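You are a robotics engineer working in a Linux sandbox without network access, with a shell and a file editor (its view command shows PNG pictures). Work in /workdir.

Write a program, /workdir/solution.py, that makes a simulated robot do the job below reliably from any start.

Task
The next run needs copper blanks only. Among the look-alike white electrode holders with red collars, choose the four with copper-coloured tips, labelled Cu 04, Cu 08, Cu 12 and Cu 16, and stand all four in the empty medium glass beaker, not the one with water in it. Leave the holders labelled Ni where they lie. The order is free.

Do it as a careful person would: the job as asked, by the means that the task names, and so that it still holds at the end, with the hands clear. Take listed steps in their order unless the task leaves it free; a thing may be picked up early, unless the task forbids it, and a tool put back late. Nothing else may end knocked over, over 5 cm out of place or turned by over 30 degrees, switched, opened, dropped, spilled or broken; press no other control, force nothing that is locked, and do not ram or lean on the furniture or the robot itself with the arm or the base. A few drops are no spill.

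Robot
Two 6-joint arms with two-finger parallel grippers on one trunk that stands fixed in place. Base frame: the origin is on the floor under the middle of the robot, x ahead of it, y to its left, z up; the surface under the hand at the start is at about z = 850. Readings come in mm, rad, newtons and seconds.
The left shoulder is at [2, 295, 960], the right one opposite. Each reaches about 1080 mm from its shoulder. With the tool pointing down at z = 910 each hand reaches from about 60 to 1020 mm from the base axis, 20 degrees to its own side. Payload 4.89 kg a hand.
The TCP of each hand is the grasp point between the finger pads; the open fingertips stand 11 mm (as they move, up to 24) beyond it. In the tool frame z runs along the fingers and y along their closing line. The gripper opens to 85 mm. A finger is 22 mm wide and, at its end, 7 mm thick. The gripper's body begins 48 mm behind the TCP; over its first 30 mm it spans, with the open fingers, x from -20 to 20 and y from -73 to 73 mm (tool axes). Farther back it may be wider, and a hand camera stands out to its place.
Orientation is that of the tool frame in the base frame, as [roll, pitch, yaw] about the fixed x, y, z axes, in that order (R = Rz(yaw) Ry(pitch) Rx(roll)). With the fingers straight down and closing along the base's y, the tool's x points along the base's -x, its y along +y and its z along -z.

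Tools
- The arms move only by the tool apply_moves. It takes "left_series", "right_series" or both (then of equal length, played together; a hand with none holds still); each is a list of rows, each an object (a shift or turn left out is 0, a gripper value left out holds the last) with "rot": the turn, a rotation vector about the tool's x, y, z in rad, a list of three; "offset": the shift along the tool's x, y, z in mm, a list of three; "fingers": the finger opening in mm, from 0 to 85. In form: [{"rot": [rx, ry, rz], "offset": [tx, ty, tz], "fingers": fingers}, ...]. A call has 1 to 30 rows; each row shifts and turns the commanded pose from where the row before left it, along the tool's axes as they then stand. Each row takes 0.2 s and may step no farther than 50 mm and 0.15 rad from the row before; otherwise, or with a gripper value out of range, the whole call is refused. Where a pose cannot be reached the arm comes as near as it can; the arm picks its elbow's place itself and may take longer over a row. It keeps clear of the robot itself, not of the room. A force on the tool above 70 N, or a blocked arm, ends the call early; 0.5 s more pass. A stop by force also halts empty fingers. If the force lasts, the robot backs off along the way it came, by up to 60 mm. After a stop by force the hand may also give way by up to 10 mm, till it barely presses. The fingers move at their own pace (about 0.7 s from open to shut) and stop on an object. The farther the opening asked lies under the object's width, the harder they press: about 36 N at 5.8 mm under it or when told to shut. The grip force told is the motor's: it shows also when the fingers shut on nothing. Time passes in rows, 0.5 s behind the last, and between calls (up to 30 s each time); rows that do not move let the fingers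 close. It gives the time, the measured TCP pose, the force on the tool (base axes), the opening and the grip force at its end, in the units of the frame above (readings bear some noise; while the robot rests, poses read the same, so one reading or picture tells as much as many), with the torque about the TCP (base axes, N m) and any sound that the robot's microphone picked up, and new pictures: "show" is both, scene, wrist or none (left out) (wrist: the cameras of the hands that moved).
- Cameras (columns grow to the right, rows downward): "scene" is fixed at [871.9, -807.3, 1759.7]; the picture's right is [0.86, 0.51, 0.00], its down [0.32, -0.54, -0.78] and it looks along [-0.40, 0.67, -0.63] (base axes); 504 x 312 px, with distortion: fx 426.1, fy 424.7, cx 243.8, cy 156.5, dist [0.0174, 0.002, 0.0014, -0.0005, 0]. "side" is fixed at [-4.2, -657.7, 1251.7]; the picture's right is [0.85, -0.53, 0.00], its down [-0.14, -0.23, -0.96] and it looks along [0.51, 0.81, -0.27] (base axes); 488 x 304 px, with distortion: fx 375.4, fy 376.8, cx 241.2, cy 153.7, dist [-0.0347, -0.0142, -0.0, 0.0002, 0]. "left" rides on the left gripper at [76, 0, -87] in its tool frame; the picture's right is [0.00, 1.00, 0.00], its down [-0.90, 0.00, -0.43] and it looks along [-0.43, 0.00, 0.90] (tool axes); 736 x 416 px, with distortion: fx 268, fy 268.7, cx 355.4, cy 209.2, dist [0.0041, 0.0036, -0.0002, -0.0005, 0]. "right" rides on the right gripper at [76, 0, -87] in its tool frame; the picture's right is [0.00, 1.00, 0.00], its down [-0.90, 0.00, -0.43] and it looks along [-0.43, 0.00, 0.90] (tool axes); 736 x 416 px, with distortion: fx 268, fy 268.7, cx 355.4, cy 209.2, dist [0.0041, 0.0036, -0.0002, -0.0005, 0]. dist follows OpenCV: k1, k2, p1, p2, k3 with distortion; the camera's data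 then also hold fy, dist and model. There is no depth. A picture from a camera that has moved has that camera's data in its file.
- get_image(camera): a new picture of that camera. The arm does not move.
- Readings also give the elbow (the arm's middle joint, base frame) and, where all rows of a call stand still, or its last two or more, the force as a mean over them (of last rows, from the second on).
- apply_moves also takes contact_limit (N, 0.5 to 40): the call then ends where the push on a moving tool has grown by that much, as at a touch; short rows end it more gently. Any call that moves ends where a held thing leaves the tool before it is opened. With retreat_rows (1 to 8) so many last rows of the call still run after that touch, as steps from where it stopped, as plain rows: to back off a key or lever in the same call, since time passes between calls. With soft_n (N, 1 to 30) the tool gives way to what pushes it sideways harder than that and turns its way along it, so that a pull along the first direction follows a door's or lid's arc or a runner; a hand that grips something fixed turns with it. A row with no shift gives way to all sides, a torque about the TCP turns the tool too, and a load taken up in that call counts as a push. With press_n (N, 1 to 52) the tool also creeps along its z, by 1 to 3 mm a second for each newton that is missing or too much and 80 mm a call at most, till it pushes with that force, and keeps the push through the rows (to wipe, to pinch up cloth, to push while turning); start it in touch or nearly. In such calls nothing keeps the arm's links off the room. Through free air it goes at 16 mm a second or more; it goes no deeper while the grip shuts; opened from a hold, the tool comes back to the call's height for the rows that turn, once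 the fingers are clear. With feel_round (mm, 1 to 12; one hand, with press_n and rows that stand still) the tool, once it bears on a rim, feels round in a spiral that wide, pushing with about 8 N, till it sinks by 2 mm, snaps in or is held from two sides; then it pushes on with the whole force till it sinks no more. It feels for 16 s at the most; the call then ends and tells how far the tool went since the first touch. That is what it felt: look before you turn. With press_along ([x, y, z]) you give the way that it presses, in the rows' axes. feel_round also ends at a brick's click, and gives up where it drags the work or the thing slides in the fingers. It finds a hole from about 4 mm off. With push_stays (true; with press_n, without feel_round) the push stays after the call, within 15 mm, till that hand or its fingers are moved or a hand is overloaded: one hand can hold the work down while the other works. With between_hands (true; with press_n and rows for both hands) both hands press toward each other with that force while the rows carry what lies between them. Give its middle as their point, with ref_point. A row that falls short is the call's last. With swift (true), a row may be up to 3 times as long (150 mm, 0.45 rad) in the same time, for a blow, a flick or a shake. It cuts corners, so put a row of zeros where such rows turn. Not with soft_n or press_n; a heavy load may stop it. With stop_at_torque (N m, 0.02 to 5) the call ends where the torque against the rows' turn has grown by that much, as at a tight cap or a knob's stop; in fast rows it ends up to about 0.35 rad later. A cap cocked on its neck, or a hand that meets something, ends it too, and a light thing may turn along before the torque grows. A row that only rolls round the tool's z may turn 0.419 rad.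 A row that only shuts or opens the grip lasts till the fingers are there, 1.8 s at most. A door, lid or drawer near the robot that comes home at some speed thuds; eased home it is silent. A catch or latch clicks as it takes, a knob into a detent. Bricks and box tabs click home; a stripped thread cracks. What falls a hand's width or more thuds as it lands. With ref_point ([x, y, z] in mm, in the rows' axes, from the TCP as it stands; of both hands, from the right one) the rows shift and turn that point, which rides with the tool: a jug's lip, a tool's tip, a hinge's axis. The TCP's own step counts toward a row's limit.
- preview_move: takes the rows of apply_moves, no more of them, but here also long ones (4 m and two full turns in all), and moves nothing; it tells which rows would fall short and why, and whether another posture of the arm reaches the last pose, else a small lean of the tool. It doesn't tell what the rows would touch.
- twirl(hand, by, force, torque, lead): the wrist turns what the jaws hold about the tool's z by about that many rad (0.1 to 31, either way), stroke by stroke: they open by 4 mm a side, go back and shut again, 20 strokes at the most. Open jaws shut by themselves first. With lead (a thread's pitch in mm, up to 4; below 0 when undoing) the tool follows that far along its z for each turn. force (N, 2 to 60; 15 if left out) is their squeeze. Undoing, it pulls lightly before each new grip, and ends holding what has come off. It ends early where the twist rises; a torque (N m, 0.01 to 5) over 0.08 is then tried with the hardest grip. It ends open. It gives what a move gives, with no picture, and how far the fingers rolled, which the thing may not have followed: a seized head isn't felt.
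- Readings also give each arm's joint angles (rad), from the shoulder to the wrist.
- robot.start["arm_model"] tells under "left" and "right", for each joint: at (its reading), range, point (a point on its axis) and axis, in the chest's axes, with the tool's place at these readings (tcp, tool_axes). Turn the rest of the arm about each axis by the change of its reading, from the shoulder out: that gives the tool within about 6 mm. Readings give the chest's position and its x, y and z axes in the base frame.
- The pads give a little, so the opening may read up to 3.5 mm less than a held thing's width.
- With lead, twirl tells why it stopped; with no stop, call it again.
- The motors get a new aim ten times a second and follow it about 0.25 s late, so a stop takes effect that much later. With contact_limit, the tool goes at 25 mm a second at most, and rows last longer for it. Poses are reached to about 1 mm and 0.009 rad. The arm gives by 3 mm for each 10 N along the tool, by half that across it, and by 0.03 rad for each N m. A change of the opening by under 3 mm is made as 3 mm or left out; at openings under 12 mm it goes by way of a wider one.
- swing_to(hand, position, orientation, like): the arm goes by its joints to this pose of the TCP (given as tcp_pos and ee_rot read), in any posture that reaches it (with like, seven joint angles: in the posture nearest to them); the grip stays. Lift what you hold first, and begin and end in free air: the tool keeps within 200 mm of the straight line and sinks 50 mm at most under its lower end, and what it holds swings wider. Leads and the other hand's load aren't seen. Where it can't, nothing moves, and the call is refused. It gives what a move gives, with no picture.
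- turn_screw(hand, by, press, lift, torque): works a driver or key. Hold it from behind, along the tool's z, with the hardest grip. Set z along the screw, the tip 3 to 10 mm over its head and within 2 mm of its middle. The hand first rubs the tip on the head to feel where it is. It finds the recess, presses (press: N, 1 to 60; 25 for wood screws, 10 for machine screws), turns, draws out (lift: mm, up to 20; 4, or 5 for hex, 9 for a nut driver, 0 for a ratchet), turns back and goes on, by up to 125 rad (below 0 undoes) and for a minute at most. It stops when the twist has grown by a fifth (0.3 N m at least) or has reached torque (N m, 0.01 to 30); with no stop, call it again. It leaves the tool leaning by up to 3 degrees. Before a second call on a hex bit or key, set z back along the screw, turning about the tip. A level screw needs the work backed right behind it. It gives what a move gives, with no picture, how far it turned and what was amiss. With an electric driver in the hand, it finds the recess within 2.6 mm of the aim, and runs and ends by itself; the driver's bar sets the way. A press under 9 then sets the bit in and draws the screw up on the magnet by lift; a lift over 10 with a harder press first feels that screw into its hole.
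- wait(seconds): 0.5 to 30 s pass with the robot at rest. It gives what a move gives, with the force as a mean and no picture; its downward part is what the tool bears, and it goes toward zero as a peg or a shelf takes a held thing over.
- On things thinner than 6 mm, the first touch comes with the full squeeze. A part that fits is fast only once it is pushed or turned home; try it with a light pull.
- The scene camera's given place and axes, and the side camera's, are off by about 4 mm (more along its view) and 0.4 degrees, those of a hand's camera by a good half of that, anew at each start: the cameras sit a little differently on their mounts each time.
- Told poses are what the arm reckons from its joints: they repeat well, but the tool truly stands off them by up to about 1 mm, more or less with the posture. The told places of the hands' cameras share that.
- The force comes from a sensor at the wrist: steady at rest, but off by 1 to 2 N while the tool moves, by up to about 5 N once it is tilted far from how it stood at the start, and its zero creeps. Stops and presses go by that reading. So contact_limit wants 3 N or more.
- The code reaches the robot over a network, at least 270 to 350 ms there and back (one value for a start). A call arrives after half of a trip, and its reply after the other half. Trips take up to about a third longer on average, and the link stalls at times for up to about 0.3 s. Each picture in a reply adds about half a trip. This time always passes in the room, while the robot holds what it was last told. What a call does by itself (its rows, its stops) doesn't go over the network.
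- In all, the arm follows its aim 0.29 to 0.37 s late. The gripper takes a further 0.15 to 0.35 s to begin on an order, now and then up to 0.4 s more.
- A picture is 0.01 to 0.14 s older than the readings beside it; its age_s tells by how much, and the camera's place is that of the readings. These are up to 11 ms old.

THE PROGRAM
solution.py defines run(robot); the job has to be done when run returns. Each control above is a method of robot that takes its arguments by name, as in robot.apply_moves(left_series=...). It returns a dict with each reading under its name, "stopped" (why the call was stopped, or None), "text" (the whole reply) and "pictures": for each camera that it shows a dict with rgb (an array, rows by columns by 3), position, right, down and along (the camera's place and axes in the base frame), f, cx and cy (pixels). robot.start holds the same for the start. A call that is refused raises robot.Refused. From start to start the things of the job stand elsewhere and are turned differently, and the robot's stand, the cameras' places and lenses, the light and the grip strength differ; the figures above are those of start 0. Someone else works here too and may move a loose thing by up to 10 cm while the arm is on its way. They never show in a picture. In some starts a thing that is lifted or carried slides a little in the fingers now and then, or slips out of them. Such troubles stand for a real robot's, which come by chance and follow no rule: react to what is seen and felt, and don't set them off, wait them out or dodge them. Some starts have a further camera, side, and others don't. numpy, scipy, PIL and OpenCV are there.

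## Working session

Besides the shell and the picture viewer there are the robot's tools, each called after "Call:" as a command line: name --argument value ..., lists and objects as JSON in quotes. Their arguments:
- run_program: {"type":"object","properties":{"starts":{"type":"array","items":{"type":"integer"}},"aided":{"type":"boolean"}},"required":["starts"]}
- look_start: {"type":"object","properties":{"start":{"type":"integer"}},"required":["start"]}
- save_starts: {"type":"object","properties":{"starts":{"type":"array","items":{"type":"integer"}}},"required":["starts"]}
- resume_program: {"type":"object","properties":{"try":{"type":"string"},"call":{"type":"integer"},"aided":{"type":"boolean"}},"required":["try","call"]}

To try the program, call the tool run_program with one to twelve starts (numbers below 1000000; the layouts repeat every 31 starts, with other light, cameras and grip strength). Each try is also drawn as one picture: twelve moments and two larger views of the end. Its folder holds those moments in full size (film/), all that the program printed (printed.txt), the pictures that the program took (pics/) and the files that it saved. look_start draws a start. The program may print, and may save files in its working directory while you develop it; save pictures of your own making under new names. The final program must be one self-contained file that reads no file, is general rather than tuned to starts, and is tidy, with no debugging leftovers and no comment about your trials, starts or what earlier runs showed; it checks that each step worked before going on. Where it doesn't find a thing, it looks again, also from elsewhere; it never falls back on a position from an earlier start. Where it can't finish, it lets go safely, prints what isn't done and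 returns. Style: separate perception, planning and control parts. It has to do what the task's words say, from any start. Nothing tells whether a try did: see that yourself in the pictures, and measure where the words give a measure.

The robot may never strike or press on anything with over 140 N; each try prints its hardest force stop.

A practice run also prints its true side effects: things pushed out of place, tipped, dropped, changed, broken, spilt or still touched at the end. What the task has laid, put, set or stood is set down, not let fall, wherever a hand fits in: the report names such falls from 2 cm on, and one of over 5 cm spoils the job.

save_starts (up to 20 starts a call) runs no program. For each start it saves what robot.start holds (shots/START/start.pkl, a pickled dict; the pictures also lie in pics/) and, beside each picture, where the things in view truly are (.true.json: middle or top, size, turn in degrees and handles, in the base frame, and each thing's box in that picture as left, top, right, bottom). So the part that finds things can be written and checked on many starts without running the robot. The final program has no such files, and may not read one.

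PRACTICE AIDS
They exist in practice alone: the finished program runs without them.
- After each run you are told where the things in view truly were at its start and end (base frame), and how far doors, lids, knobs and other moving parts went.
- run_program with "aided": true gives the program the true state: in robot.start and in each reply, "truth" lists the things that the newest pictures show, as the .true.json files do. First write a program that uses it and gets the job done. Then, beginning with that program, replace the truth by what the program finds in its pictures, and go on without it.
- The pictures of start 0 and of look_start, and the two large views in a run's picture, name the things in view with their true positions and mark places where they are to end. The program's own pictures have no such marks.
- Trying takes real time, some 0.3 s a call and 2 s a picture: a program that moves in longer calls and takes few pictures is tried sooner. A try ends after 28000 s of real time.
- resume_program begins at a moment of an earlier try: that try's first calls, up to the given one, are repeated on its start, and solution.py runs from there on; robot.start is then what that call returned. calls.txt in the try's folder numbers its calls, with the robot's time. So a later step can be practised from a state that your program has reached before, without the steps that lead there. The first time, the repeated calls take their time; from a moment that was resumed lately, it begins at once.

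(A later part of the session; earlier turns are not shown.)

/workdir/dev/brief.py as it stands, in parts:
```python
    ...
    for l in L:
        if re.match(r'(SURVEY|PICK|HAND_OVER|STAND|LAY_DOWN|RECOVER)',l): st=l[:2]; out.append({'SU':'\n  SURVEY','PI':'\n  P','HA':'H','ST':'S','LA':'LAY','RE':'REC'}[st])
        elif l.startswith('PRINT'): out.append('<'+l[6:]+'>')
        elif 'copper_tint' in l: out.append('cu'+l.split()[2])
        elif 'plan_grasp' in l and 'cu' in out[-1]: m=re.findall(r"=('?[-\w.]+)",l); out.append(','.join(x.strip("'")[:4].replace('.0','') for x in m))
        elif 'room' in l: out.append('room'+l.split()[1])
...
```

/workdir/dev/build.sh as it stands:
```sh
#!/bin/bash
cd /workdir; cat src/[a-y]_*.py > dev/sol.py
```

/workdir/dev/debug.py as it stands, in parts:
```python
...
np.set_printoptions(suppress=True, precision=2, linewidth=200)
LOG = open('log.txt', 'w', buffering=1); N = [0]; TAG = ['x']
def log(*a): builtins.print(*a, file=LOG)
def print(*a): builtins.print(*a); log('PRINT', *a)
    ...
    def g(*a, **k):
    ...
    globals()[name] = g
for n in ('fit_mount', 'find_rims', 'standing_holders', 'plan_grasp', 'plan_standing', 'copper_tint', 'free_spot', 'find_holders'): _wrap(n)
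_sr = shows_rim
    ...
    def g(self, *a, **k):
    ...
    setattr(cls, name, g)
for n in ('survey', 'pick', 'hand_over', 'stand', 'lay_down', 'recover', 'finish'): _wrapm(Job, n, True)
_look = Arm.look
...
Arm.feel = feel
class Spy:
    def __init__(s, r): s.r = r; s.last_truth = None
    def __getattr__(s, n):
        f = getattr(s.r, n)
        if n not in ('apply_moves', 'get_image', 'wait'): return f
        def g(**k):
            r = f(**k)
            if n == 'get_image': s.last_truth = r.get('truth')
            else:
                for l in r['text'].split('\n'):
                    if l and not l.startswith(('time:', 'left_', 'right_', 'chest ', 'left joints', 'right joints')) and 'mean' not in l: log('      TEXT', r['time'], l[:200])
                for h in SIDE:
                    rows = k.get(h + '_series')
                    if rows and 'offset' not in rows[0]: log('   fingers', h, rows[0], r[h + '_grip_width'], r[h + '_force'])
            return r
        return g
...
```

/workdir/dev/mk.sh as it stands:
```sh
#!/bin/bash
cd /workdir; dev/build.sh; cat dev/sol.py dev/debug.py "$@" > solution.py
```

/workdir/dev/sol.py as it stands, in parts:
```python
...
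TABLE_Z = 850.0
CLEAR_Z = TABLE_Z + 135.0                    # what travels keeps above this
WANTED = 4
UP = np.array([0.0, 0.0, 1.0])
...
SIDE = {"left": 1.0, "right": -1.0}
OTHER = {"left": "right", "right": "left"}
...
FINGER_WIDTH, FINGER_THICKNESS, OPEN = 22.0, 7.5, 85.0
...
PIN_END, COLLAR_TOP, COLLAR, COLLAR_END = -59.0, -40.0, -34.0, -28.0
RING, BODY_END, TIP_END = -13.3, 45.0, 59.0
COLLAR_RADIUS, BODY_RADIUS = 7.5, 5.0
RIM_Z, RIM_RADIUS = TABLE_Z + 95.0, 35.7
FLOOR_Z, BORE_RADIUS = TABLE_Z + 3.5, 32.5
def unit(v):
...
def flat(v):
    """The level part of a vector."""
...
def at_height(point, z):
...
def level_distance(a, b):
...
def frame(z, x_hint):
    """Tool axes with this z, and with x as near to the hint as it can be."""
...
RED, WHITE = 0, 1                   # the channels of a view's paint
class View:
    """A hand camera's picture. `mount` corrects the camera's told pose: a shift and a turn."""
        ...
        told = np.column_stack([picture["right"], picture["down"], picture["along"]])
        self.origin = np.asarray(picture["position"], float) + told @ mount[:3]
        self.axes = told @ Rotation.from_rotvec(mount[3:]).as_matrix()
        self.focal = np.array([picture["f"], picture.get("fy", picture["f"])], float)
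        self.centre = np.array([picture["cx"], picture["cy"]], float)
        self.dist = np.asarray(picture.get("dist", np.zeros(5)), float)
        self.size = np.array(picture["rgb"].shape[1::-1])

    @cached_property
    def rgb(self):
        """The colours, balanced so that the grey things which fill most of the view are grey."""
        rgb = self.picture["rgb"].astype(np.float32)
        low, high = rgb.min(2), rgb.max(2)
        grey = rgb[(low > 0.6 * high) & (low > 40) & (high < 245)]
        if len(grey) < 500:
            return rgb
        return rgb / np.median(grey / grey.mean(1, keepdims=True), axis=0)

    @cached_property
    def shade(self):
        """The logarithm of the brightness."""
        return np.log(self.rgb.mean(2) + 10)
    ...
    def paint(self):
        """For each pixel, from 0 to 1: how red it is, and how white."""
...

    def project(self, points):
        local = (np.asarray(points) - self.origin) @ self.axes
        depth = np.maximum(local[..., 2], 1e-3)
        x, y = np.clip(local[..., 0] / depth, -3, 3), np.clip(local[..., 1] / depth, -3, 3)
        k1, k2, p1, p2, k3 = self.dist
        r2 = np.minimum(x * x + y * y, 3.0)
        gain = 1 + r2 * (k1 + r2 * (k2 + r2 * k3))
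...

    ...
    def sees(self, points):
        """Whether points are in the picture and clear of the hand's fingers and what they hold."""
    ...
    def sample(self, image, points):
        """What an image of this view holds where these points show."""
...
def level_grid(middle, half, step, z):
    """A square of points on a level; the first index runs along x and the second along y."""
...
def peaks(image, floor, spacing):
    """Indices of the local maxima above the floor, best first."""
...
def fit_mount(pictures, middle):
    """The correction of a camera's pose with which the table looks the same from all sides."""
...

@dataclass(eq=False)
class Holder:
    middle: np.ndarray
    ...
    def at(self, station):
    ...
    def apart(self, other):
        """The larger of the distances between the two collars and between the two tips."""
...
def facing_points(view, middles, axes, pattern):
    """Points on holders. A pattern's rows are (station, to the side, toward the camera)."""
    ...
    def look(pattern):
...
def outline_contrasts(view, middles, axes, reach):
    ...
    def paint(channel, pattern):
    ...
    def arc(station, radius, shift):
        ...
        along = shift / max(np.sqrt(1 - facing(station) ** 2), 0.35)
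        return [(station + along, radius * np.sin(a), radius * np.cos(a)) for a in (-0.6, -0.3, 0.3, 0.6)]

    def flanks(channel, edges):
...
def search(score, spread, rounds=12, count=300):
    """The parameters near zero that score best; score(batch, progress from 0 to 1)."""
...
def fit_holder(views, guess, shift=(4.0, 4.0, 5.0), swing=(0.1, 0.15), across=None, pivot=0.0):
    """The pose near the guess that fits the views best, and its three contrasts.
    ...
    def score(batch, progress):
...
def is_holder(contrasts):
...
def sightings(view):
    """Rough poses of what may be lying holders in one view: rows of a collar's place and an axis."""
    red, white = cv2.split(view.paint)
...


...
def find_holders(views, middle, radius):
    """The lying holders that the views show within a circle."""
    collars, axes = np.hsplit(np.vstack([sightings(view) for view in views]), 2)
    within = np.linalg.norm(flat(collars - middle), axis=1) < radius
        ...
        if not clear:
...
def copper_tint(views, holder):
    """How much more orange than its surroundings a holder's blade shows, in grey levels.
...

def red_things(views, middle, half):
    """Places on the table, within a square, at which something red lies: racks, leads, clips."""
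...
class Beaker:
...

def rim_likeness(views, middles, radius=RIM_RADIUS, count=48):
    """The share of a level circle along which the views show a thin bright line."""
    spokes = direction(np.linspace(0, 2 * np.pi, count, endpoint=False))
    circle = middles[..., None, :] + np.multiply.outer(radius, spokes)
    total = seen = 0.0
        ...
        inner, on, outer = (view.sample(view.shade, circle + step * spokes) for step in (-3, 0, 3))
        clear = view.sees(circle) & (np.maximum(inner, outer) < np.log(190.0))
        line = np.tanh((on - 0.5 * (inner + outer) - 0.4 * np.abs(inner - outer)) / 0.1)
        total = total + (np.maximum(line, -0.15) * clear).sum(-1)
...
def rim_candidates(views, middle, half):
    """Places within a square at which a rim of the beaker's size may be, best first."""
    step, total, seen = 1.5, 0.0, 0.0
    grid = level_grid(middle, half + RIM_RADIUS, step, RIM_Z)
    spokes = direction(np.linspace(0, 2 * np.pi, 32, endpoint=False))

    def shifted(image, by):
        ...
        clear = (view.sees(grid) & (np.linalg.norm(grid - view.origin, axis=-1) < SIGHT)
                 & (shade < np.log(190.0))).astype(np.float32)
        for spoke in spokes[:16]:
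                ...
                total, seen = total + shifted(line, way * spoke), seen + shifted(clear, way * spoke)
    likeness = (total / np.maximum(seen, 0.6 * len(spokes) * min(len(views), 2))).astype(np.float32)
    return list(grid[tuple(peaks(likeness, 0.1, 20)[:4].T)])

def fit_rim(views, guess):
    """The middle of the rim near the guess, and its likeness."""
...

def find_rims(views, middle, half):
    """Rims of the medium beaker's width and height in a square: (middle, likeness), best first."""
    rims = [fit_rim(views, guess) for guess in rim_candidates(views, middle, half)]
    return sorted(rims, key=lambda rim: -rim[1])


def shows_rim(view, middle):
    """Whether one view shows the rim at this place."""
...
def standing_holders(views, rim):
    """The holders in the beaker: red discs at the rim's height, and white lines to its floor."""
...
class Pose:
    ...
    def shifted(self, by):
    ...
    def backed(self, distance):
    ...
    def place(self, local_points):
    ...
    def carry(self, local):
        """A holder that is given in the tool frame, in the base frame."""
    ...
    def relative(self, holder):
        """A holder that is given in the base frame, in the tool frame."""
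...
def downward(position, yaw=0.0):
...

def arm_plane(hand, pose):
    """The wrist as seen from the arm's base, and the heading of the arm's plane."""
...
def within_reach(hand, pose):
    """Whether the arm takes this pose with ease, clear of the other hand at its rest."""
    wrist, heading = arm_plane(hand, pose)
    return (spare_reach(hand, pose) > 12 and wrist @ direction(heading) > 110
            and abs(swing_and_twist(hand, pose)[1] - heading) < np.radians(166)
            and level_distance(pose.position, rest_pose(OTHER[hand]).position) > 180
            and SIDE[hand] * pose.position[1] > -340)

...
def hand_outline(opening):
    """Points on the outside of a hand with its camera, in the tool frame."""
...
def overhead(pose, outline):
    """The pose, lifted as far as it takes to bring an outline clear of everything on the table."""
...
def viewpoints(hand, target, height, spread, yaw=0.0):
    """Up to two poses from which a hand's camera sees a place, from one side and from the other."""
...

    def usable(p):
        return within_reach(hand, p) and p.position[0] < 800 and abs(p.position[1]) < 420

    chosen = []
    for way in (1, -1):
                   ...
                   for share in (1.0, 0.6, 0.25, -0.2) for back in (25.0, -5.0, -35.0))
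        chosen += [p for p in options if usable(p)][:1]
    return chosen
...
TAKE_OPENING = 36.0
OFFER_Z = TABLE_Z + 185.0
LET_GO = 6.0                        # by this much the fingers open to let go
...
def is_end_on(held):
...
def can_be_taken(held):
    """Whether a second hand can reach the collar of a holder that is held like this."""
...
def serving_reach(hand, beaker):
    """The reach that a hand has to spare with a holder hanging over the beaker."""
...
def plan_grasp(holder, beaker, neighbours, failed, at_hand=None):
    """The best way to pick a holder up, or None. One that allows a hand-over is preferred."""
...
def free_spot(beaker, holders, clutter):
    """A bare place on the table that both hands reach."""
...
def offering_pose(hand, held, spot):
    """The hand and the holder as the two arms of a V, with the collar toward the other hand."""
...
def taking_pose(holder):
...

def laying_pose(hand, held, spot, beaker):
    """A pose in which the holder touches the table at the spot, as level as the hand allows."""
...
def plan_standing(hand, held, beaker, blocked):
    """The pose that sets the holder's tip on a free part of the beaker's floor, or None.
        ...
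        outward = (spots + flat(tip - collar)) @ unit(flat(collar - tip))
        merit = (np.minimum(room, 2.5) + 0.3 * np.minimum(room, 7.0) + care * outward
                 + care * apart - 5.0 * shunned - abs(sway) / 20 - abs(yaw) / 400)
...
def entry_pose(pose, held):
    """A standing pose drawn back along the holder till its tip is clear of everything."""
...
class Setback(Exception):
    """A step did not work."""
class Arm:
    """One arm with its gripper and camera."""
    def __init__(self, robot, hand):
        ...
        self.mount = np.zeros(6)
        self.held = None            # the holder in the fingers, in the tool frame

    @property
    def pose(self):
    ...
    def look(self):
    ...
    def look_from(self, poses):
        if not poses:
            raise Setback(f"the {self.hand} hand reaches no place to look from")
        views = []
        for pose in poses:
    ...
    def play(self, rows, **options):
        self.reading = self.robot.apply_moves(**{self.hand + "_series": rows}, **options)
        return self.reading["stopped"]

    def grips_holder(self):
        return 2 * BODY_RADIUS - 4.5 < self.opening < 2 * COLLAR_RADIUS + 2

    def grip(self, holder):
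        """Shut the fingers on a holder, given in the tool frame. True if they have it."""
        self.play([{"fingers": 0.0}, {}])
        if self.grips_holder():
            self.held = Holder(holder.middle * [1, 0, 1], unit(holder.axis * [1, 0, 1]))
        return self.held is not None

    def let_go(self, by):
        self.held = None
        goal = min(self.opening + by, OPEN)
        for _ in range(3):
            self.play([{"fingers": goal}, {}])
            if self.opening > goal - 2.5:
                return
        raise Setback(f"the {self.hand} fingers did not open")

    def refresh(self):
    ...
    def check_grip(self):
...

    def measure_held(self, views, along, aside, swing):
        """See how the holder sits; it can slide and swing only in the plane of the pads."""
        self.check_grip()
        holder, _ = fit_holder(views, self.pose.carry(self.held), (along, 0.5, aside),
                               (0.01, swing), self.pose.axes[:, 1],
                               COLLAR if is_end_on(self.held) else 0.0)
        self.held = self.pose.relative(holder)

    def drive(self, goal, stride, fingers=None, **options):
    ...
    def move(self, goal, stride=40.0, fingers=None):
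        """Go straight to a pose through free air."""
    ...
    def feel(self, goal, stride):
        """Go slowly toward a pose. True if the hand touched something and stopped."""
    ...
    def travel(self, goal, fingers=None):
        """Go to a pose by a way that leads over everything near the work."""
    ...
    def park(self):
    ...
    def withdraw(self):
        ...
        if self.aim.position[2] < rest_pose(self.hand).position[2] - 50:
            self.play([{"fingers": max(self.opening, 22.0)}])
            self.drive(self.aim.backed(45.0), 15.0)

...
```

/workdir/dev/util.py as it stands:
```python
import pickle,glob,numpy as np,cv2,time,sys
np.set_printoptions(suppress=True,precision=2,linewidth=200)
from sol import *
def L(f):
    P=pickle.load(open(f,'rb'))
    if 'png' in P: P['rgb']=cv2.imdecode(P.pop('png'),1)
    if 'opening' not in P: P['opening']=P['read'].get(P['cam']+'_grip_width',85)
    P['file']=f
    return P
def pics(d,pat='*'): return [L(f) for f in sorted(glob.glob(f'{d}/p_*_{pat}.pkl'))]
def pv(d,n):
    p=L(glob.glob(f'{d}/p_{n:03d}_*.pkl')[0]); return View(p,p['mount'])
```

```bash
cd /workdir && python3 - <<'E'
import re
def sub(f,a,b,n=1):
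    s=open(f).read(); assert s.count(a)>=1,(f,a); open(f,'w').write(s.replace(a,b) if n==0 else s.replace(a,b,n))

# ---- holders
f='src/c_holders.py'
sub(f,'''        return [(station + along, radius * np.sin(a), radius * np.cos(a)) for a in (-0.6, -0.3, 0.3, 0.6)]
''','''        return [(station + along, radius * np.sin(angle), radius * np.cos(angle))
                for angle in (-0.6, -0.3, 0.3, 0.6)]
''')
sub(f,'''        return contrasts(batch, max(3.5 - 4 * progress, 0.9)) @ [1.0, 1.5, 0.7] \\
            - 0.004 * ((batch / spread) ** 2).sum(-1)

    wide = search(score, spread)
    tries = np.array([wide] + [start + search(lambda batch, progress: score(start + batch, progress),
                                              0.5 * spread, 8, 160)
                               for start in (wide, np.zeros(5))])
    best = tries[score(tries, 1.0).argmax()]
    return Holder(*poses(best)), contrasts(best, 2.0)
''','''        return (contrasts(batch, max(3.5 - 4 * progress, 0.9)) @ CONTRAST_WEIGHTS
                - 0.006 * ((batch / spread) ** 2).sum(-1))

    def near(start):
        return start + search(lambda batch, progress: score(start + batch, progress),
                              0.5 * spread, 8, 160)

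    wide = search(score, spread)
    tries = np.array([wide, near(wide), near(np.zeros(5))])
    best = tries[score(tries, 1.0).argmax()]
    return Holder(*poses(best)), contrasts(best, 2.0)


def fit_in_depth(views, holder):
    """The best of the fits that start nearer to each camera and farther from it."""
    shifts = [np.zeros(3)] + [way * unit(holder.middle - view.origin)
                              for view in views for way in (-7.0, 7.0)]
    fits = [fit_holder(views, Holder(holder.middle + shift, holder.axis), (2.5, 2.5, 3.0))
            for shift in shifts]
    return max(fits, key=lambda fit: fit[1] @ CONTRAST_WEIGHTS)[0]
''')
sub(f,'''@dataclass(eq=False)
class Holder:''','''CONTRAST_WEIGHTS = np.array([1.0, 1.5, 0.7])        # collar, body, ring


@dataclass(eq=False)
class Holder:''')
sub(f,'''    """Rough poses of what may be lying holders in one view: rows of a collar's place and an axis."""''','''    """What may be lying holders in one view, as rows of a collar's place and an axis."""''')
sub(f,'''def red_things(''','''def ring_level(view, holder):
    """How far down the picture a held holder's black ring shows, in focal lengths."""
    pattern = [(station, side, BODY_RADIUS) for station in np.arange(RING - 14, RING + 25, 0.5)
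               for side in (-1.5, 0, 1.5)]
    points = facing_points(view, holder.middle, holder.axis, pattern).reshape(-1, 3, 3)
    white = view.sample(view.paint, points)[..., WHITE].mean(1)
    dip = np.minimum(white[:-14], white[14:]) - white[7:-7]
    return view.project(points[7 + dip.argmax(), 1])[1] / view.focal[1]


def red_things(''')

# ---- view
f='src/b_view.py'
sub(f,'''    def project(self, points):''','''    @cached_property
    def murk(self):
        """1 where the picture is neither bright nor red, so that glass can show against it."""
        return ((self.shade < np.log(190.0)) & (self.paint[..., RED] < 0.3)).astype(np.float32)

    def project(self, points):''')

# ---- beaker
f='src/e_beaker.py'
sub(f,'''def rim_likeness(views, middles, radius=RIM_RADIUS, count=48):''','''def rim_likeness(views, middles, count=48):''')
sub(f,'''np.multiply.outer(radius, spokes)''','''RIM_RADIUS * spokes''')
sub(f,'''        clear = view.sees(circle) & (np.maximum(inner, outer) < np.log(190.0))
''','''        murk = np.minimum(*(view.sample(view.murk, circle + step * spokes) for step in (-3, 3)))
        clear = view.sees(circle) & (murk > 0.5)
''')
sub(f,'''                 & (shade < np.log(190.0))).astype(np.float32)''','''                 & (view.sample(view.murk, grid) > 0.5)).astype(np.float32)''')
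sub(f,'''    likeness = (total / np.maximum(seen, 0.6 * len(spokes) * min(len(views), 2))).astype(np.float32)
    return list(grid[tuple(peaks(likeness, 0.1, 20)[:4].T)])''','''    likeness = total / np.maximum(seen, 0.6 * len(spokes) * min(len(views), 2))
    return list(grid[tuple(peaks(likeness.astype(np.float32), 0.1, 20)[:5].T)])''')
sub(f,'''def find_rims(views, middle, half):
    """Rims of the medium beaker's width and height in a square: (middle, likeness), best first."""
    rims = [fit_rim(views, guess) for guess in rim_candidates(views, middle, half)]
    return sorted(rims, key=lambda rim: -rim[1])
''','''def find_rim(views, middle, half):
    """The best rim of the medium beaker's width and height in a square, and its likeness."""
    rims = [fit_rim(views, guess) for guess in rim_candidates(views, middle, half)]
    return max(rims, key=lambda rim: rim[1], default=(middle, 0.0))
''')

# ---- plan
f='src/f_plan.py'
sub(f,'''    """Whether the arm takes this pose with ease, clear of the other hand at its rest."""
    wrist, heading = arm_plane(hand, pose)
''','''    """Whether the arm takes this pose with ease, clear of the other hand at its rest and of the
    tall equipment at the two ends of the bench."""
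    wrist, heading = arm_plane(hand, pose)
    x, y, _ = pose.position
''')
sub(f,'''            and SIDE[hand] * pose.position[1] > -340)''','''            and SIDE[hand] * y > -340
            and abs(y) < np.interp(x, [560, 740, 850, 900], [440, 330, 170, 0]))''')
sub(f,'''    def usable(p):
        return within_reach(hand, p) and p.position[0] < 800 and abs(p.position[1]) < 420

''','')
sub(f,'''[p for p in options if usable(p)]''','''[option for option in options if within_reach(hand, option)]''')

f='src/g_grasp.py'
sub(f,'''def laying_pose(''','''def gauging_poses(hand, spot):
    """A pose for the hand with a holder end on, and one from which the other sees its side."""
    holder = Holder(at_height(spot, OFFER_Z), unit([0.0, -SIDE[hand], -1.0]))
    axes = frame([0.0, SIDE[hand], -1.0], -holder.axis)
    return taking_pose(holder), Pose(holder.middle, axes).backed(85.0)


def laying_pose(''')
sub(f,'''np.minimum(room, 2.5) + 0.3''','''np.minimum(room, 3.0) + 0.3''')

# ---- control
f='src/m_control.py'
sub(f,'''        self.held = None            # the holder in the fingers, in the tool frame
''','''        self.held = None            # the holder in the fingers, in the tool frame
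        self.ring = None            # where the camera showed its ring when it was last measured
''')
sub(f,'''        if not poses:
            raise Setback(f"the {self.hand} hand reaches no place to look from")
''','')
sub(f,'''        self.reading = self.robot.apply_moves(**{self.hand + "_series": rows}, **options)
''','''        try:
            self.reading = self.robot.apply_moves(**{self.hand + "_series": rows}, **options)
        except self.robot.Refused as refusal:
            raise Setback(f"a move of the {self.hand} hand was refused: {refusal}") from refusal
''')
sub(f,'''        self.play([{"fingers": 0.0}, {}])
        if self.grips_holder():
            self.held = Holder(holder.middle * [1, 0, 1], unit(holder.axis * [1, 0, 1]))
        return self.held is not None

    def let_go(self, by):
        self.held = None
        goal = min(self.opening + by, OPEN)
        for _ in range(3):
            self.play([{"fingers": goal}, {}])
            if self.opening > goal - 2.5:
                return
        raise Setback(f"the {self.hand} fingers did not open")
''','''        before = self.opening
        self.play([{"fingers": 0.0}, {}])
        if not self.grips_holder():
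            self.refresh()
        if not self.grips_holder():
            self.open_to(before)
            return False
        self.held = Holder(holder.middle * [1, 0, 1], unit(holder.axis * [1, 0, 1]))
        return True

    def open_to(self, opening):
        opening = min(opening, OPEN)
        for _ in range(3):
            self.play([{"fingers": opening}, {}])
            if self.opening > opening - 2.5:
                return
        raise Setback(f"the {self.hand} fingers did not open")

    def let_go(self, by):
        self.held = None
        self.open_to(self.opening + by)
''')
sub(f,'''    def measure_held(self, views, along, aside, swing):
        """See how the holder sits; it can slide and swing only in the plane of the pads."""
        self.check_grip()
        holder, _ = fit_holder(views, self.pose.carry(self.held), (along, 0.5, aside),
                               (0.01, swing), self.pose.axes[:, 1],
                               COLLAR if is_end_on(self.held) else 0.0)
        self.held = self.pose.relative(holder)
''','''    def measure_held(self, onlooker, along, aside, swing):
        """See with both hands' cameras how the holder sits. It can slide and swing only in the
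        plane of the pads; the arguments are the doubts about that."""
        self.check_grip()
        views = [self.look(), onlooker.look()]
        holder, _ = fit_holder(views, self.pose.carry(self.held), (along, 0.5, aside),
                               (0.01, swing), self.pose.axes[:, 1],
                               COLLAR if is_end_on(self.held) else 0.0)
        self.held, self.ring = self.pose.relative(holder), ring_level(views[0], holder)

    def has_slid(self, view):
        return abs(ring_level(view, self.pose.carry(self.held)) - self.ring) > 0.013
''')
sub(f,'''            self.play([{"fingers": max(self.opening, 22.0)}])
''','''            self.open_to(max(self.opening, 2 * COLLAR_RADIUS + LET_GO))
''')
E
cat > src/n_job.py <<'E'
# ------------------------------------------------------------------------------------------------
# Control: the job
# ------------------------------------------------------------------------------------------------

# Poses of the left hand for a survey (x, y, z, yaw). The first five also calibrate its camera.
SURVEY = [(380, 300, 1150, 0), (400, 220, 1040, -75), (430, 160, 1040, 0), (400, 140, 1040, 75),
          (400, 40, 1130, 0), (600, 20, 1110, 0), (620, 160, 1110, 0), (540, 300, 1150, 0)]
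SURVEY_SHIFTS = [(0, 0, 0, 0), (-60, -15, 10, 12), (45, -25, 30, -14)]
BEAKER_VIEWS = [(60.0, 0.0, 0.0), (120.0, 20.0, 90.0), (110.0, 70.0, 0.0)]      # spread, rise, yaw
BENCH = np.array([500.0, 0.0, TABLE_Z])
MAYBE_RIM, RIM = 0.28, 0.36         # likenesses, as seen from afar and from near
MAYBE_COPPER, COPPER = 2.5, 7.5     # tints, as seen from afar and from near
MOST_STEPS, MOST_SETBACKS, MOST_MISHAPS = 60, 14, 4


class Job:
    """What is known of the bench, and the steps that get the holders into the beaker."""

    def __init__(self, robot):
        self.arms = {hand: Arm(robot, hand) for hand in SIDE}
        self.beaker = None
        self.lying = {}             # the holders on the bench, with their tints
        self.clutter = np.empty((0, 3))
        self.passed_over = []       # holders that a close look showed to be nickel
        self.failed_grasps = []
        self.blocked = []           # places in the beaker where the holder in hand met something
        self.mishaps = 0            # setbacks in a row with the holder in hand
        self.surveys = self.stood = 0

    def other(self, arm):
        return self.arms[OTHER[arm.hand]]

    def count(self):
        return len(self.beaker.holders) if self.beaker else 0

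    # Looking

    def survey(self):
        """Look over the bench with both hands, from other places than the last time."""
        shift = SURVEY_SHIFTS[self.surveys % len(SURVEY_SHIFTS)]
        self.surveys += 1
        views = []
        for hand, arm in self.arms.items():
            self.other(arm).park()
            poses = [downward([x, SIDE[hand] * y, z], SIDE[hand] * yaw)
                     for x, y, z, yaw in np.add(SURVEY, shift)]
            pictures = [view.picture for view in arm.look_from(poses)]
            mount = fit_mount(pictures[:5], (420.0, SIDE[hand] * 170.0))
            if mount is not None:
                arm.mount = mount
            views += [View(picture, arm.mount) for picture in pictures]
        rim, likeness = find_rim(views, BENCH, 450.0)
        if likeness < MAYBE_RIM:
            raise Setback("the empty beaker was not found")
        self.beaker = Beaker(rim, self.beaker.holders if self.beaker else [])
        self.clutter = red_things(views, [400.0, 0.0], 240.0)
        self.lying = {holder: copper_tint(views, holder)
                      for holder in find_holders(views, BENCH, 600.0)
                      if level_distance(holder.middle, rim) > BORE_RADIUS}
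        self.look_into_beaker(self.arms[nearer_hand(rim)])

    def locate_beaker(self, arm):
        """Find the beaker, also if it has been moved. Returns views from close over it."""
        self.other(arm).park()
        height = max(overhead(downward(BENCH), arm.outline).position[2] + 5.0, RIM_Z + 115.0)
        for spread, rise, yaw in BEAKER_VIEWS:
            for _ in range(3):
                before = self.beaker.middle
                views = arm.look_from(viewpoints(arm.hand, before, height + rise, spread,
                                                 SIDE[arm.hand] * yaw))
                rim, likeness = find_rim(views, before, 115.0)
                if likeness < RIM:
                    break
                self.beaker.middle = rim
                if level_distance(before, rim) < 15 and shows_rim(views[-1], rim):
                    return views
        raise Setback("the beaker is not where it was")

    def look_into_beaker(self, arm):
        views = self.locate_beaker(arm)
        self.beaker.holders = standing_holders(views, self.beaker.middle)

    def candidates(self):
        """The lying holders that may be copper ones, the likeliest first."""
        return sorted((holder for holder, tint in self.lying.items() if tint > MAYBE_COPPER
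                       and all(holder.apart(other) > 10 for other in self.passed_over)),
                      key=lambda holder: -self.lying[holder])

    def inspect(self, arm, guess):
        """Look at a holder from both sides. Returns its pose and the tint of its tip."""
        yaw = (np.degrees(np.arctan2(guess.axis[1], guess.axis[0])) + 90.0) % 180.0 - 90.0
        self.other(arm).park()
        views = arm.look_from(viewpoints(arm.hand, guess.middle, CLEAR_Z + 20.0, 130.0, yaw))
        holder = min(find_holders(views, guess.at(COLLAR), 20.0), key=guess.apart, default=None)
        if holder is None or holder.apart(guess) > 25:
            raise Setback("a holder is not where it was")
        holder = fit_in_depth(views, holder)
        if abs(copper_tint(views, holder) - COPPER) < 2.5:
            views += arm.look_from(viewpoints(arm.hand, holder.middle, CLEAR_Z + 15.0, 80.0, yaw))
            holder = fit_in_depth(views, holder)
        return holder, copper_tint(views, holder)

    # Handling

    def choose_grasp(self, holder, at_hand=None):
        neighbours = [other for other in self.lying if other.apart(holder) > 12]
        return plan_grasp(holder, self.beaker, neighbours, self.failed_grasps, at_hand)

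    def fetch(self, guess):
        """Pick a holder up, if a close look shows a copper tip."""
        del self.lying[guess]
        grasp = self.choose_grasp(guess)
        arm = self.arms[grasp.hand if grasp else nearer_hand(guess.middle)]
        holder, tint = self.inspect(arm, guess)
        if tint < COPPER:
            self.passed_over.append(holder)
            return
        if level_distance(holder.middle, self.beaker.middle) < 260:
            over = within_reach(arm.hand, downward(at_height(self.beaker.middle, RIM_Z + 115.0)))
            self.locate_beaker(arm if over else self.other(arm))
        grasp = self.choose_grasp(holder, arm.hand)
        if grasp is None:
            raise Setback("a copper holder lies where no hand gets at it")
        self.pick(self.arms[grasp.hand], holder, grasp)

    def pick(self, arm, holder, grasp):
        """Go down to a holder, aim anew from close by, and lift it."""
        self.other(arm).park()
        pose = grasp.pose(holder)
        arm.travel(overhead(pose, hand_outline(grasp.opening)), grasp.opening)
        if arm.feel(pose.shifted(30.0 * UP), 4.0):
            self.failed_grasps.append(pose.position)
            raise Setback("the hand met something on its way down")
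        holder, contrasts = fit_holder([arm.look()], holder, (2.5, 2.5, 0.7), (0.04, 0.01))
        pose = grasp.pose(holder)
        self.failed_grasps.append(pose.position)
        if not is_holder(contrasts):
            raise Setback("the holder is no longer under the hand")
        if arm.feel(pose.shifted(16.0 * UP), 4.0) or arm.feel(pose, 2.0):
            if arm.pose.position[2] - pose.position[2] > min(holder.middle[2] - TABLE_Z - 2, 10):
                raise Setback("the fingers met something beside the holder")
            arm.move(arm.pose.shifted(0.5 * UP))
        if not arm.grip(arm.pose.relative(holder)):
            raise Setback("the fingers did not get the holder")
        arm.move(arm.aim.shifted(25.0 * UP), 8.0)
        arm.move(overhead(arm.aim, arm.outline), 25.0)
        arm.check_grip()
        self.failed_grasps.pop()

    def hand_over(self, giver):
        """The other hand takes the holder by its collar, end on."""
        taker = self.other(giver)
        taker.park()
        spot = free_spot(self.beaker, self.lying, self.clutter)
        giver.travel(offering_pose(giver.hand, giver.held, spot))
        giver.check_grip()
        taker.travel(taking_pose(giver.pose.carry(giver.held)).backed(70.0), TAKE_OPENING)
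        giver.measure_held(taker, along=6.0, aside=4.0, swing=0.12)
        if not can_be_taken(giver.held):
            raise Setback("the holder has slid too far to be handed over")
        holder = giver.pose.carry(giver.held)
        pose = taking_pose(holder)
        taker.move(pose.backed(45.0), 15.0)
        if taker.feel(pose, 5.0):
            raise Setback("the second hand met something before the collar")
        if not taker.grip(taker.pose.relative(holder)):
            raise Setback("the second hand did not get the collar")
        giver.let_go(20.0)
        giver.move(giver.aim.backed(60.0), 20.0)
        taker.measure_held(giver, along=4.0, aside=3.0, swing=0.06)

    def gauge(self, arm):
        """Show the holder to the other hand, to see anew how it sits."""
        onlooker = self.other(arm)
        onlooker.park()
        shown, looking = gauging_poses(arm.hand, free_spot(self.beaker, self.lying, self.clutter))
        arm.travel(shown)
        onlooker.travel(looking.backed(40.0), TAKE_OPENING)
        onlooker.move(looking, 15.0)
        arm.measure_held(onlooker, along=6.0, aside=4.0, swing=0.15)
        if not is_end_on(arm.held):
            raise Setback("the holder has swung too far to be stood up")

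    def stand(self, arm):
        """Lower the holder into the beaker till it touches the floor, and let go."""
        if self.mishaps:
            self.gauge(arm)
        self.look_into_beaker(arm)
        pose = plan_standing(arm.hand, arm.held, self.beaker, self.blocked)
        if pose is None:
            self.mishaps = MOST_MISHAPS
            raise Setback("the hand does not reach into the beaker")
        axis = pose.axes @ arm.held.axis
        entry = entry_pose(pose, arm.held)
        arm.travel(entry)
        arm.check_grip()
        view = arm.look()
        if arm.has_slid(view):
            raise Setback("the holder has slid in the fingers")
        if not shows_rim(view, self.beaker.middle):
            raise Setback("the beaker is no longer under the hand")
        if not arm.feel(pose.shifted(-22.0 * axis), 3.0):
            arm.feel(pose.shifted(5.0 * axis), 1.0)
        arm.check_grip()
        if (pose.position - arm.pose.position) @ axis > 11.0 + 2.0 * len(self.blocked):
            self.blocked.append(flat(pose.carry(arm.held).at(COLLAR) - self.beaker.middle))
            arm.move(entry, 6.0)
            raise Setback("the holder met something on its way into the beaker")
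        arm.let_go(LET_GO)
        arm.move(arm.aim.backed(45.0), 6.0)
        self.stood, self.blocked = self.stood + 1, []
        before = self.count()
        self.look_into_beaker(arm)
        if self.count() <= before:
            raise Setback("the holder does not show in the beaker")

    def lay_down(self, arm):
        """Lay the holder on a bare part of the table."""
        self.other(arm).park()
        spot = free_spot(self.beaker, self.lying, self.clutter)
        pose = laying_pose(arm.hand, arm.held, spot, self.beaker)
        if pose is not None:
            arm.travel(overhead(pose, arm.outline))
            arm.check_grip()
        if pose is None or arm.feel(pose.shifted(20.0 * UP), 4.0):
            self.clutter = np.vstack([self.clutter, spot])
            raise Setback("the holder could not be laid down at this spot")
        if arm.feel(pose.shifted(-3.0 * UP), 1.5):
            arm.move(arm.pose.shifted(0.5 * UP))
        laid = arm.pose.carry(arm.held)
        arm.let_go(2 * LET_GO)
        arm.move(arm.aim.backed(30.0), 10.0)
        self.lying[Holder(at_height(laid.middle, TABLE_Z + 6.0), unit(flat(laid.axis)))] = np.inf

    # The order of the steps

    def carry_on(self, arm):
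        """Take the holder in this hand one step farther."""
        if self.mishaps >= MOST_MISHAPS:
            self.lay_down(arm)
        elif is_end_on(arm.held):
            self.stand(arm)
        elif can_be_taken(arm.held) and serving_reach(OTHER[arm.hand], self.beaker) > 0:
            self.hand_over(arm)
        else:
            self.lay_down(arm)
        self.mishaps = 0

    def step(self):
        """Do what comes next. Returns True once the job is done."""
        laden = [arm for arm in self.arms.values() if arm.held is not None]
        candidates = self.candidates()
        if laden:
            self.carry_on(laden[0])
        elif self.count() >= WANTED and (self.stood >= WANTED or not candidates):
            return True
        elif candidates:
            self.fetch(candidates[0])
        else:
            self.survey()
            if self.count() < WANTED and not self.candidates():
                self.passed_over = []
                raise Setback("no further copper holder was found")
        return False

    def recover(self):
        """After a setback: forget what may have changed, and get the empty hands clear."""
        for arm in self.arms.values():
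            arm.refresh()
        empty = [arm for arm in self.arms.values() if arm.held is None]
        if len(empty) == len(self.arms):
            self.lying, self.mishaps, self.blocked = {}, 0, []
        else:
            self.mishaps += 1
        for arm in empty:
            attempt(arm.withdraw)

    def work(self):
        """Returns True if the job got done."""
        setbacks = 0
        for _ in range(MOST_STEPS):
            try:
                if self.step():
                    return True
            except Setback as setback:
                print(f"Setback: {setback}.")
                self.recover()
                setbacks += 1
                if setbacks == MOST_SETBACKS:
                    break
        return False

    def finish(self):
        """Lay down what is still held, and take the hands away."""
        for arm, _ in product(self.arms.values(), range(MOST_MISHAPS)):
            if arm.held is not None and not attempt(self.lay_down, arm):
                self.recover()
        for arm in self.arms.values():
            attempt(arm.park)


def attempt(action, *arguments):
    """Returns whether the action worked."""
    try:
        action(*arguments)
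    except Setback as setback:
        print(f"Setback: {setback}.")
        return False
    return True


def run(robot):
    job = Job(robot)
    try:
        done = job.work()
    finally:
        job.finish()
    if done:
        print(f"Done: {WANTED} copper holders stand in the beaker.")
    else:
        print(f"Not done: only {job.count()} of {WANTED} copper holders were seen in the beaker.")
E
python3 - <<'E'
def sub(f,a,b):
    s=open(f).read(); assert s.count(a)==1,(f,a); open(f,'w').write(s.replace(a,b))
sub('/workdir/src/f_plan.py','''def arm_plane(''','''def nearer_hand(place):
    return "left" if place[1] > 0 else "right"


def arm_plane(''')
sub('/workdir/src/c_holders.py','''    collars, axes = np.hsplit(''','''    if not views:
        return []
    collars, axes = np.hsplit(''')
sub('/workdir/src/e_beaker.py','''    step, total, seen = 1.5, 0.0, 0.0
    grid = level_grid(middle, half + RIM_RADIUS, step, RIM_Z)
''','''    step = 1.5
    grid = level_grid(middle, half + RIM_RADIUS, step, RIM_Z)
    total = seen = np.zeros(grid.shape[:2], np.float32)
''')
f='/workdir/dev/debug.py'
sub(f,"'find_rims'","'find_rim', 'fit_in_depth'")
sub(f,"for n in ('survey', 'pick',","for n in ('survey', 'fetch', 'gauge',")
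sub(f,'''        def g(**k):
''','''        def g(**k):
            CALLS[0] += 1
            if _t.time() - T0[0] > 1200 or CALLS[0] > 900: log('ABORT'); raise SystemExit('dev abort')
''')
sub(f,"N = [0];","N = [0]; CALLS = [0]; T0 = [_t.time()];")
sub(f,'''class Spy:''','''_hs = Arm.has_slid
def has_slid(self, view):
    log('   slid px', round((ring_level(view, self.pose.carry(self.held)) - self.ring) * view.focal[1], 1)); return _hs(self, view)
Arm.has_slid = has_slid
class Spy:''')
f='/workdir/dev/brief.py'
sub(f,"SURVEY|PICK|","SURVEY|FETCH|GAUGE|")
sub(f,"'PI':'\\n  P',","'FE':'\\n  P','GA':'GAUGE',")
sub(f,"elif 'plan_grasp' in l and 'cu' in out[-1]:","elif 'slid px' in l and abs(float(l.split()[-1]))>2: out.append('slid'+l.split()[-1])\n        elif l.startswith('ABORT'): out.append(l)\n        elif 'find_rim' in l and float(l.split()[-2][:-1])<0.45: out.append('rim'+l.split()[-2][:-1])\n        elif 'plan_grasp' in l and any('cu' in o for o in out[-2:]) and 'P' not in out[-1]:")
E
dev/mk.sh; python3 -m pyflakes dev/sol.py 2>&1 | head; awk 'length>100' dev/sol.py; cat dev/t_sur.py
```

```text
python3.13: No module named pyflakes
from util import *
import sol
for d in sorted(glob.glob('runs/005_*')):
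    P=pics(d); M={p['cam']:p['mount'] for p in P}
    T=pickle.load(open(d+'/truth.pkl','rb'))
    V=[View(p,M[p['cam']]) for p in P if 'survey' in p['file']]
    t1=time.time()
    H=find_holders(V,np.array([500,0,850.]),600); t2=time.time()
    o=min([np.array(t['centre']) for t in T if t['name']=='electrode holder' and t['centre'][2]<860],key=lambda h:h[1])-np.array([371,-130,856.])
    C=np.array([(371,-130,856),(431,190,856),(660,100,870),(660,-116,870),(371,330,856),(660,-8,870)])+o
    B=[min(H,key=lambda h:np.linalg.norm(h.middle-c)) for c in C]
    print(d[-2:],[round(np.linalg.norm(h.middle-c)) for h,c in zip(B,C)],[round(copper_tint(V,h),1) for h in B],[np.round(h.middle-o).astype(int).tolist() for h in H if h not in B and (h.middle-o)[0]<800],[round(copper_tint(V,h),1) for h in H if h not in B],round(t2-t1,1))
```

```bash
cd /workdir && cat > dev/t_rim2.py <<'E'
from util import *
R={}
def both(V,mid,half,b):
    rims=[fit_rim(V,g) for g in rim_candidates(V,mid,half)]
    return max([l for m,l in rims if level_distance(m,b)<6],default=0),max([l for m,l in rims if level_distance(m,b)>=6],default=0)
for d in sorted(glob.glob('runs/00[67]_*')):
    fs=sorted(glob.glob(d+'/p_???_*.pkl'))[:70]; P=[L(f) for f in fs]; b=None
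    for i,p in enumerate(P[:-1]):
        t=[t for t in p['truth'] if t['name']=='medium beaker']
        if t: b=at_height(t[0]['centre'],RIM_Z)
        if i==15:
            M={p['cam']:p['mount'] for p in P[:30]}
            print(d,'survey',np.round(both([View(p,M[p['cam']]) for p in P[:16]],BENCH,450,b),2),flush=True)
        q=P[i+1]; tag=p['file'].split('_',3)[-1][:-4]
        if b is None or tag not in('pick','stand') or not q['file'].endswith(tag+'.pkl'): continue
        if abs(p['pose'][0][2]-q['pose'][0][2])>5 or level_distance(p['pose'][0],q['pose'][0])<30 or p['holding']!=q['holding']: continue
        V=[View(x,x['mount']) for x in(p,q)]; mid=(p['pose'][0]+q['pose'][0])/2-[25,0,0]
        a,f=both(V,mid,115,b)
        R.setdefault((tag,'false'),[]).append(f)
        if tag=='stand' and level_distance(mid,b)<80: R.setdefault((tag,'true'),[]).append(a)
for k,v in R.items(): print(k,len(v),np.percentile(v,[0,10,50,90,100]))
E
timeout 550 python3 dev/t_rim2.py; cat > dev/t_dep.py <<'E'
from util import *
for d,ns,t in (('runs/007_start3',(123,124),(660,100,870)),('runs/007_start36',(56,57),(660,150,870)),('runs/007_start71',(17,18),(371,-130,856))):
    V=[pv(d,n) for n in ns]; t=np.array(t); h=find_holders(V,t-[32,0,0],20)[0]; t0=time.time(); g=fit_in_depth(V,h); print(h.middle-t,g.middle-t,copper_tint(V,g),time.time()-t0)
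print(find_rim([],BENCH,115))
E
python3 dev/t_dep.py
```

```text
runs/006_start0 survey [0.52 0.25]
runs/006_start46 survey [0.53 0.29]
runs/007_start102 survey [0.51 0.26]
runs/007_start13 survey [0.51 0.27]
runs/007_start135 survey [0.41 0.23]
runs/007_start17 survey [0.66 0.27]
runs/007_start3 survey [0.4  0.17]
runs/007_start36 survey [0.69 0.29]
runs/007_start45 survey [0.58 0.25]
runs/007_start71 survey [0.52 0.23]
('pick', 'false') 54 [0.07 0.1  0.14 0.2  0.24]
('stand', 'false') 118 [0.05 0.08 0.14 0.25 0.48]
('stand', 'true') 75 [0.   0.62 0.69 0.81 0.87]
[ 1.7   2.21 -5.45] [ 1.07 -1.26  0.74] 13.127643585205078 0.6161386966705322
[ 0.11  3.55 -5.84] [-0.35  0.16  0.08] 16.64093780517578 0.6291279792785645
[1.43 0.07 0.12] [1.38 0.08 0.1 ] 11.687235832214355 0.6359012126922607
(array([500.,   0., 850.]), 0.0)/workdir/dev/sol.py:525: RuntimeWarning: invalid value encountered in divide
  likeness = total / np.maximum(seen, 0.6 * len(spokes) * min(len(views), 2))
```

```bash
cd /workdir && sed -i 's/if i==15:/if i==-15:/; s/        R.setdefault((tag,.false.),\[\]).append(f)/        if f>0.27 or (tag=="stand" and level_distance(mid,b)<80 and a<0.55): print(d,i+1,a,f,mid,b,find_rim(V,mid,115))\n&/' dev/t_rim2.py && python3 dev/t_rim2.py
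```

```text
runs/007_start102 66 0 0.48260032356559457 [ 508.9  -38.8 1098.5] [513. -74. 945.] (array([500.53, -78.4 , 945.  ]), 0.48260032356559457)
runs/007_start17 28 0 0.2713113692071703 [ 755.4  -251.65 1139.4 ] [579. 135. 945.] (array([ 802.5 , -332.56,  945.  ]), 0.2713113692071703)
runs/007_start17 31 0 0.2787226438522339 [ 768.15 -310.35 1098.75] [579. 135. 945.] (array([ 801.84, -361.51,  945.  ]), 0.2787226438522339)
runs/007_start17 44 0 0.2759694721963671 [ 768.15 -335.25 1100.25] [579. 135. 945.] (array([ 799.88, -362.31,  945.  ]), 0.2759694721963671)
runs/007_start17 49 0 0.28032537963655263 [ 763.2 -327.9 1099.7] [579. 135. 945.] (array([ 799.36, -355.21,  945.  ]), 0.28032537963655263)
runs/007_start17 52 0 0.3018853399488661 [ 763.35 -328.   1099.95] [579. 135. 945.] (array([ 798.77, -359.57,  945.  ]), 0.3018853399488661)
('pick', 'false') 54 [0.07 0.1  0.14 0.2  0.24]
('stand', 'false') 118 [0.05 0.08 0.14 0.25 0.48]
('stand', 'true') 75 [0.   0.62 0.69 0.81 0.87]
```

```bash
cd /workdir && sed -i 's/min(len(views), 2))/np.clip(len(views), 1, 2))/' src/e_beaker.py && dev/mk.sh && python3 -c "import ast;ast.parse(open('solution.py').read())"
```

```text
(no output)
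```

Call:
run_program --starts '[13,17]' --aided true

```text
start 13: the program ran to its end; ended at 531 s after 245 calls; force stops 0; side effects: none; picture: runs/008_start13/film.png
truly, at the start (base frame, mm): electrode holder middle [431.0, 190.0, 856.0], turned -90.0 degrees; medium beaker middle [532.0, 68.0, 898.0], turned 143.0 degrees; electrode holder middle [371.0, -130.0, 856.0], turned -90.0 degrees; electrode holder middle [660.0, 100.0, 870.0], turned -90.0 degrees; electrode holder middle [660.0, -116.0, 870.0], turned -90.0 degrees; webcam middle [689.0, -398.0, 909.0], turned -90.0 degrees; red crocodile clip middle [471.0, -221.0, 855.0], turned 0.0 degrees; purge tube connector middle [779.0, 380.0, 1019.0], turned -90.0 degrees; red lead middle [545.0, -412.0, 852.0]; stirring speed knob middle [711.0, 357.0, 922.0], turned to 0.0 degrees (shut 0.0, open 280.0); green crocodile clip middle [814.0, 328.0, 998.0], turned -90.0 degrees; heat knob middle [711.0, 403.0, 922.0], turned to 0.0 degrees (shut 0.0, open 280.0); electrode holder middle [371.0, 330.0, 856.0], turned -90.0 degrees; paper strip middle [647.0, -68.0, 850.0], its own corners [[619.0, 204.0, 850.0], [618.0, -341.0, 850.0], [676.0, -341.0, 850.0], [677.0, 204.0, 850.0]], 100% lying open; purge tube middle [814.0, 427.0, 1049.0]; cell cap middle [845.0, 380.0, 1024.0], turned -90.0 degrees
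truly, at the end (base frame, mm): electrode holder middle [520.0, 66.0, 912.0], turned -144.0 degrees; medium beaker middle [536.0, 75.0, 898.0], turned 156.0 degrees; electrode holder middle [549.0, 78.0, 910.0], turned -140.0 degrees; electrode holder middle [542.0, 65.0, 911.0], turned 19.0 degrees; electrode holder middle [542.0, 88.0, 910.0], turned -117.0 degrees; electrode holder middle [371.0, 330.0, 856.0], turned -90.0 degrees; red crocodile clip middle [471.0, -221.0, 855.0], turned 0.0 degrees; red lead middle [545.0, -412.0, 852.0]
truly, parts that move: stirring speed knob turns from 0 (shut) to 280 (open) degrees: 0 at the start, 0 to 0 on the way, 0 at the end; heat knob turns from 0 (shut) to 280 (open) degrees: 0 at the start, 0 to 0 on the way, 0 at the end; boss head clamp slides from -40 (shut) to 60 (open) mm: -0 at the start, -0 to -0 on the way, -0 at the end; potentiostat power button slides from 0 (shut) to 2 (open) mm: -0 at the start, -0 to -0 on the way, -0 at the end; potentiostat run button slides from 0 (shut) to 2 (open) mm: -0 at the start, -0 to -0 on the way, -0 at the end
Done: 4 copper holders stand in the beaker.

start 17: the program ran to its end; ended at 507 s after 240 calls; force stops 0; side effects: none; picture: runs/008_start17/film.png
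truly, at the start (base frame, mm): electrode holder middle [431.0, 140.0, 856.0], turned -90.0 degrees; medium beaker middle [579.0, 135.0, 898.0], turned -92.0 degrees; electrode holder middle [371.0, -180.0, 856.0], turned -90.0 degrees; electrode holder middle [660.0, 50.0, 870.0], turned -90.0 degrees; electrode holder middle [660.0, -166.0, 870.0], turned -90.0 degrees; red crocodile clip middle [471.0, -271.0, 855.0], turned 0.0 degrees; paper strip middle [647.0, -118.0, 850.0], its own corners [[618.0, 154.0, 850.0], [618.0, -390.0, 850.0], [676.0, -390.0, 850.0], [676.0, 154.0, 850.0]], 100% lying open; electrode holder middle [660.0, -58.0, 870.0], turned -90.0 degrees; webcam middle [689.0, -448.0, 909.0], turned -90.0 degrees; electrode holder middle [371.0, 280.0, 856.0], turned -90.0 degrees; paper strip middle [771.0, -130.0, 850.0], its own corners [[745.0, 142.0, 850.0], [744.0, -402.0, 850.0], [798.0, -402.0, 850.0], [799.0, 142.0, 850.0]], 100% lying open; red lead middle [545.0, -462.0, 852.0]; purge tube connector middle [779.0, 330.0, 1019.0], turned -90.0 degrees; stirring speed knob middle [711.0, 307.0, 922.0], turned to 0.0 degrees (shut 0.0, open 280.0); electrode holder middle [839.0, -118.0, 870.0], turned 90.0 degrees
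truly, at the end (base frame, mm): electrode holder middle [587.0, 145.0, 912.0], turned 178.0 degrees; medium beaker middle [580.0, 134.0, 898.0], turned -91.0 degrees; electrode holder middle [582.0, 114.0, 912.0], turned 88.0 degrees; electrode holder middle [561.0, 135.0, 912.0], turned 0.0 degrees; electrode holder middle [597.0, 135.0, 912.0], turned -174.0 degrees; electrode holder middle [371.0, 280.0, 856.0], turned -90.0 degrees; red crocodile clip middle [471.0, -271.0, 855.0], turned 0.0 degrees; red lead middle [545.0, -462.0, 852.0]
truly, parts that move: stirring speed knob turns from 0 (shut) to 280 (open) degrees: 0 at the start, 0 to 0 on the way, 0 at the end; heat knob turns from 0 (shut) to 280 (open) degrees: 0 at the start, 0 to 0 on the way, 0 at the end; boss head clamp slides from -40 (shut) to 60 (open) mm: -0 at the start, -0 to -0 on the way, -0 at the end; potentiostat power button slides from 0 (shut) to 2 (open) mm: -0 at the start, -0 to -0 on the way, -0 at the end; potentiostat run button slides from 0 (shut) to 2 (open) mm: -0 at the start, -0 to -0 on the way, -0 at the end
Done: 4 copper holders stand in the beaker.
```

```bash
cd /workdir; python3 dev/brief.py runs/008_*
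```

```text
runs/008_start13 
  SURVEY rim0.43 n0 
  P cu17.14 cu17.14 righ,1,0,0,30 H S n0 room[7.03] touch3.99 n1 
  P cu12.74 cu12.74 left,1,0,0,30 H S n1 room[3.04] touch3.49 n2 
  P cu17.08 cu17.08 righ,1,0,-3,30 H S n2 room[2.78] touch4.06 BEAKER(4,7) n3 
  P cu13.59 cu13.59 left,-1,0,-3,30 H d[-3,0,1] d[0,-1,4] S n3 room[3.37] touch3.64 n4 <Done: 4 copper holders stand in the beaker.>
runs/008_start17 
  SURVEY n0 
  P cu13.73 cu13.73 righ,1,0,-3,30 H S n0 room[6.89] touch5.6 n1 
  P cu13.86 cu13.86 righ,1,0,-3,30 H S n1 room[3.13] touch5.7 n2 
  P cu15.74 cu15.74 righ,1,0,0,30 H S n2 room[0.47] touch5.03 BEAKER(1,-3) n3 
  P cu13.99 cu13.99 righ,1,0,0,30 H S n3 room[3.94] touch5.07 n4 <Done: 4 copper holders stand in the beaker.>
```

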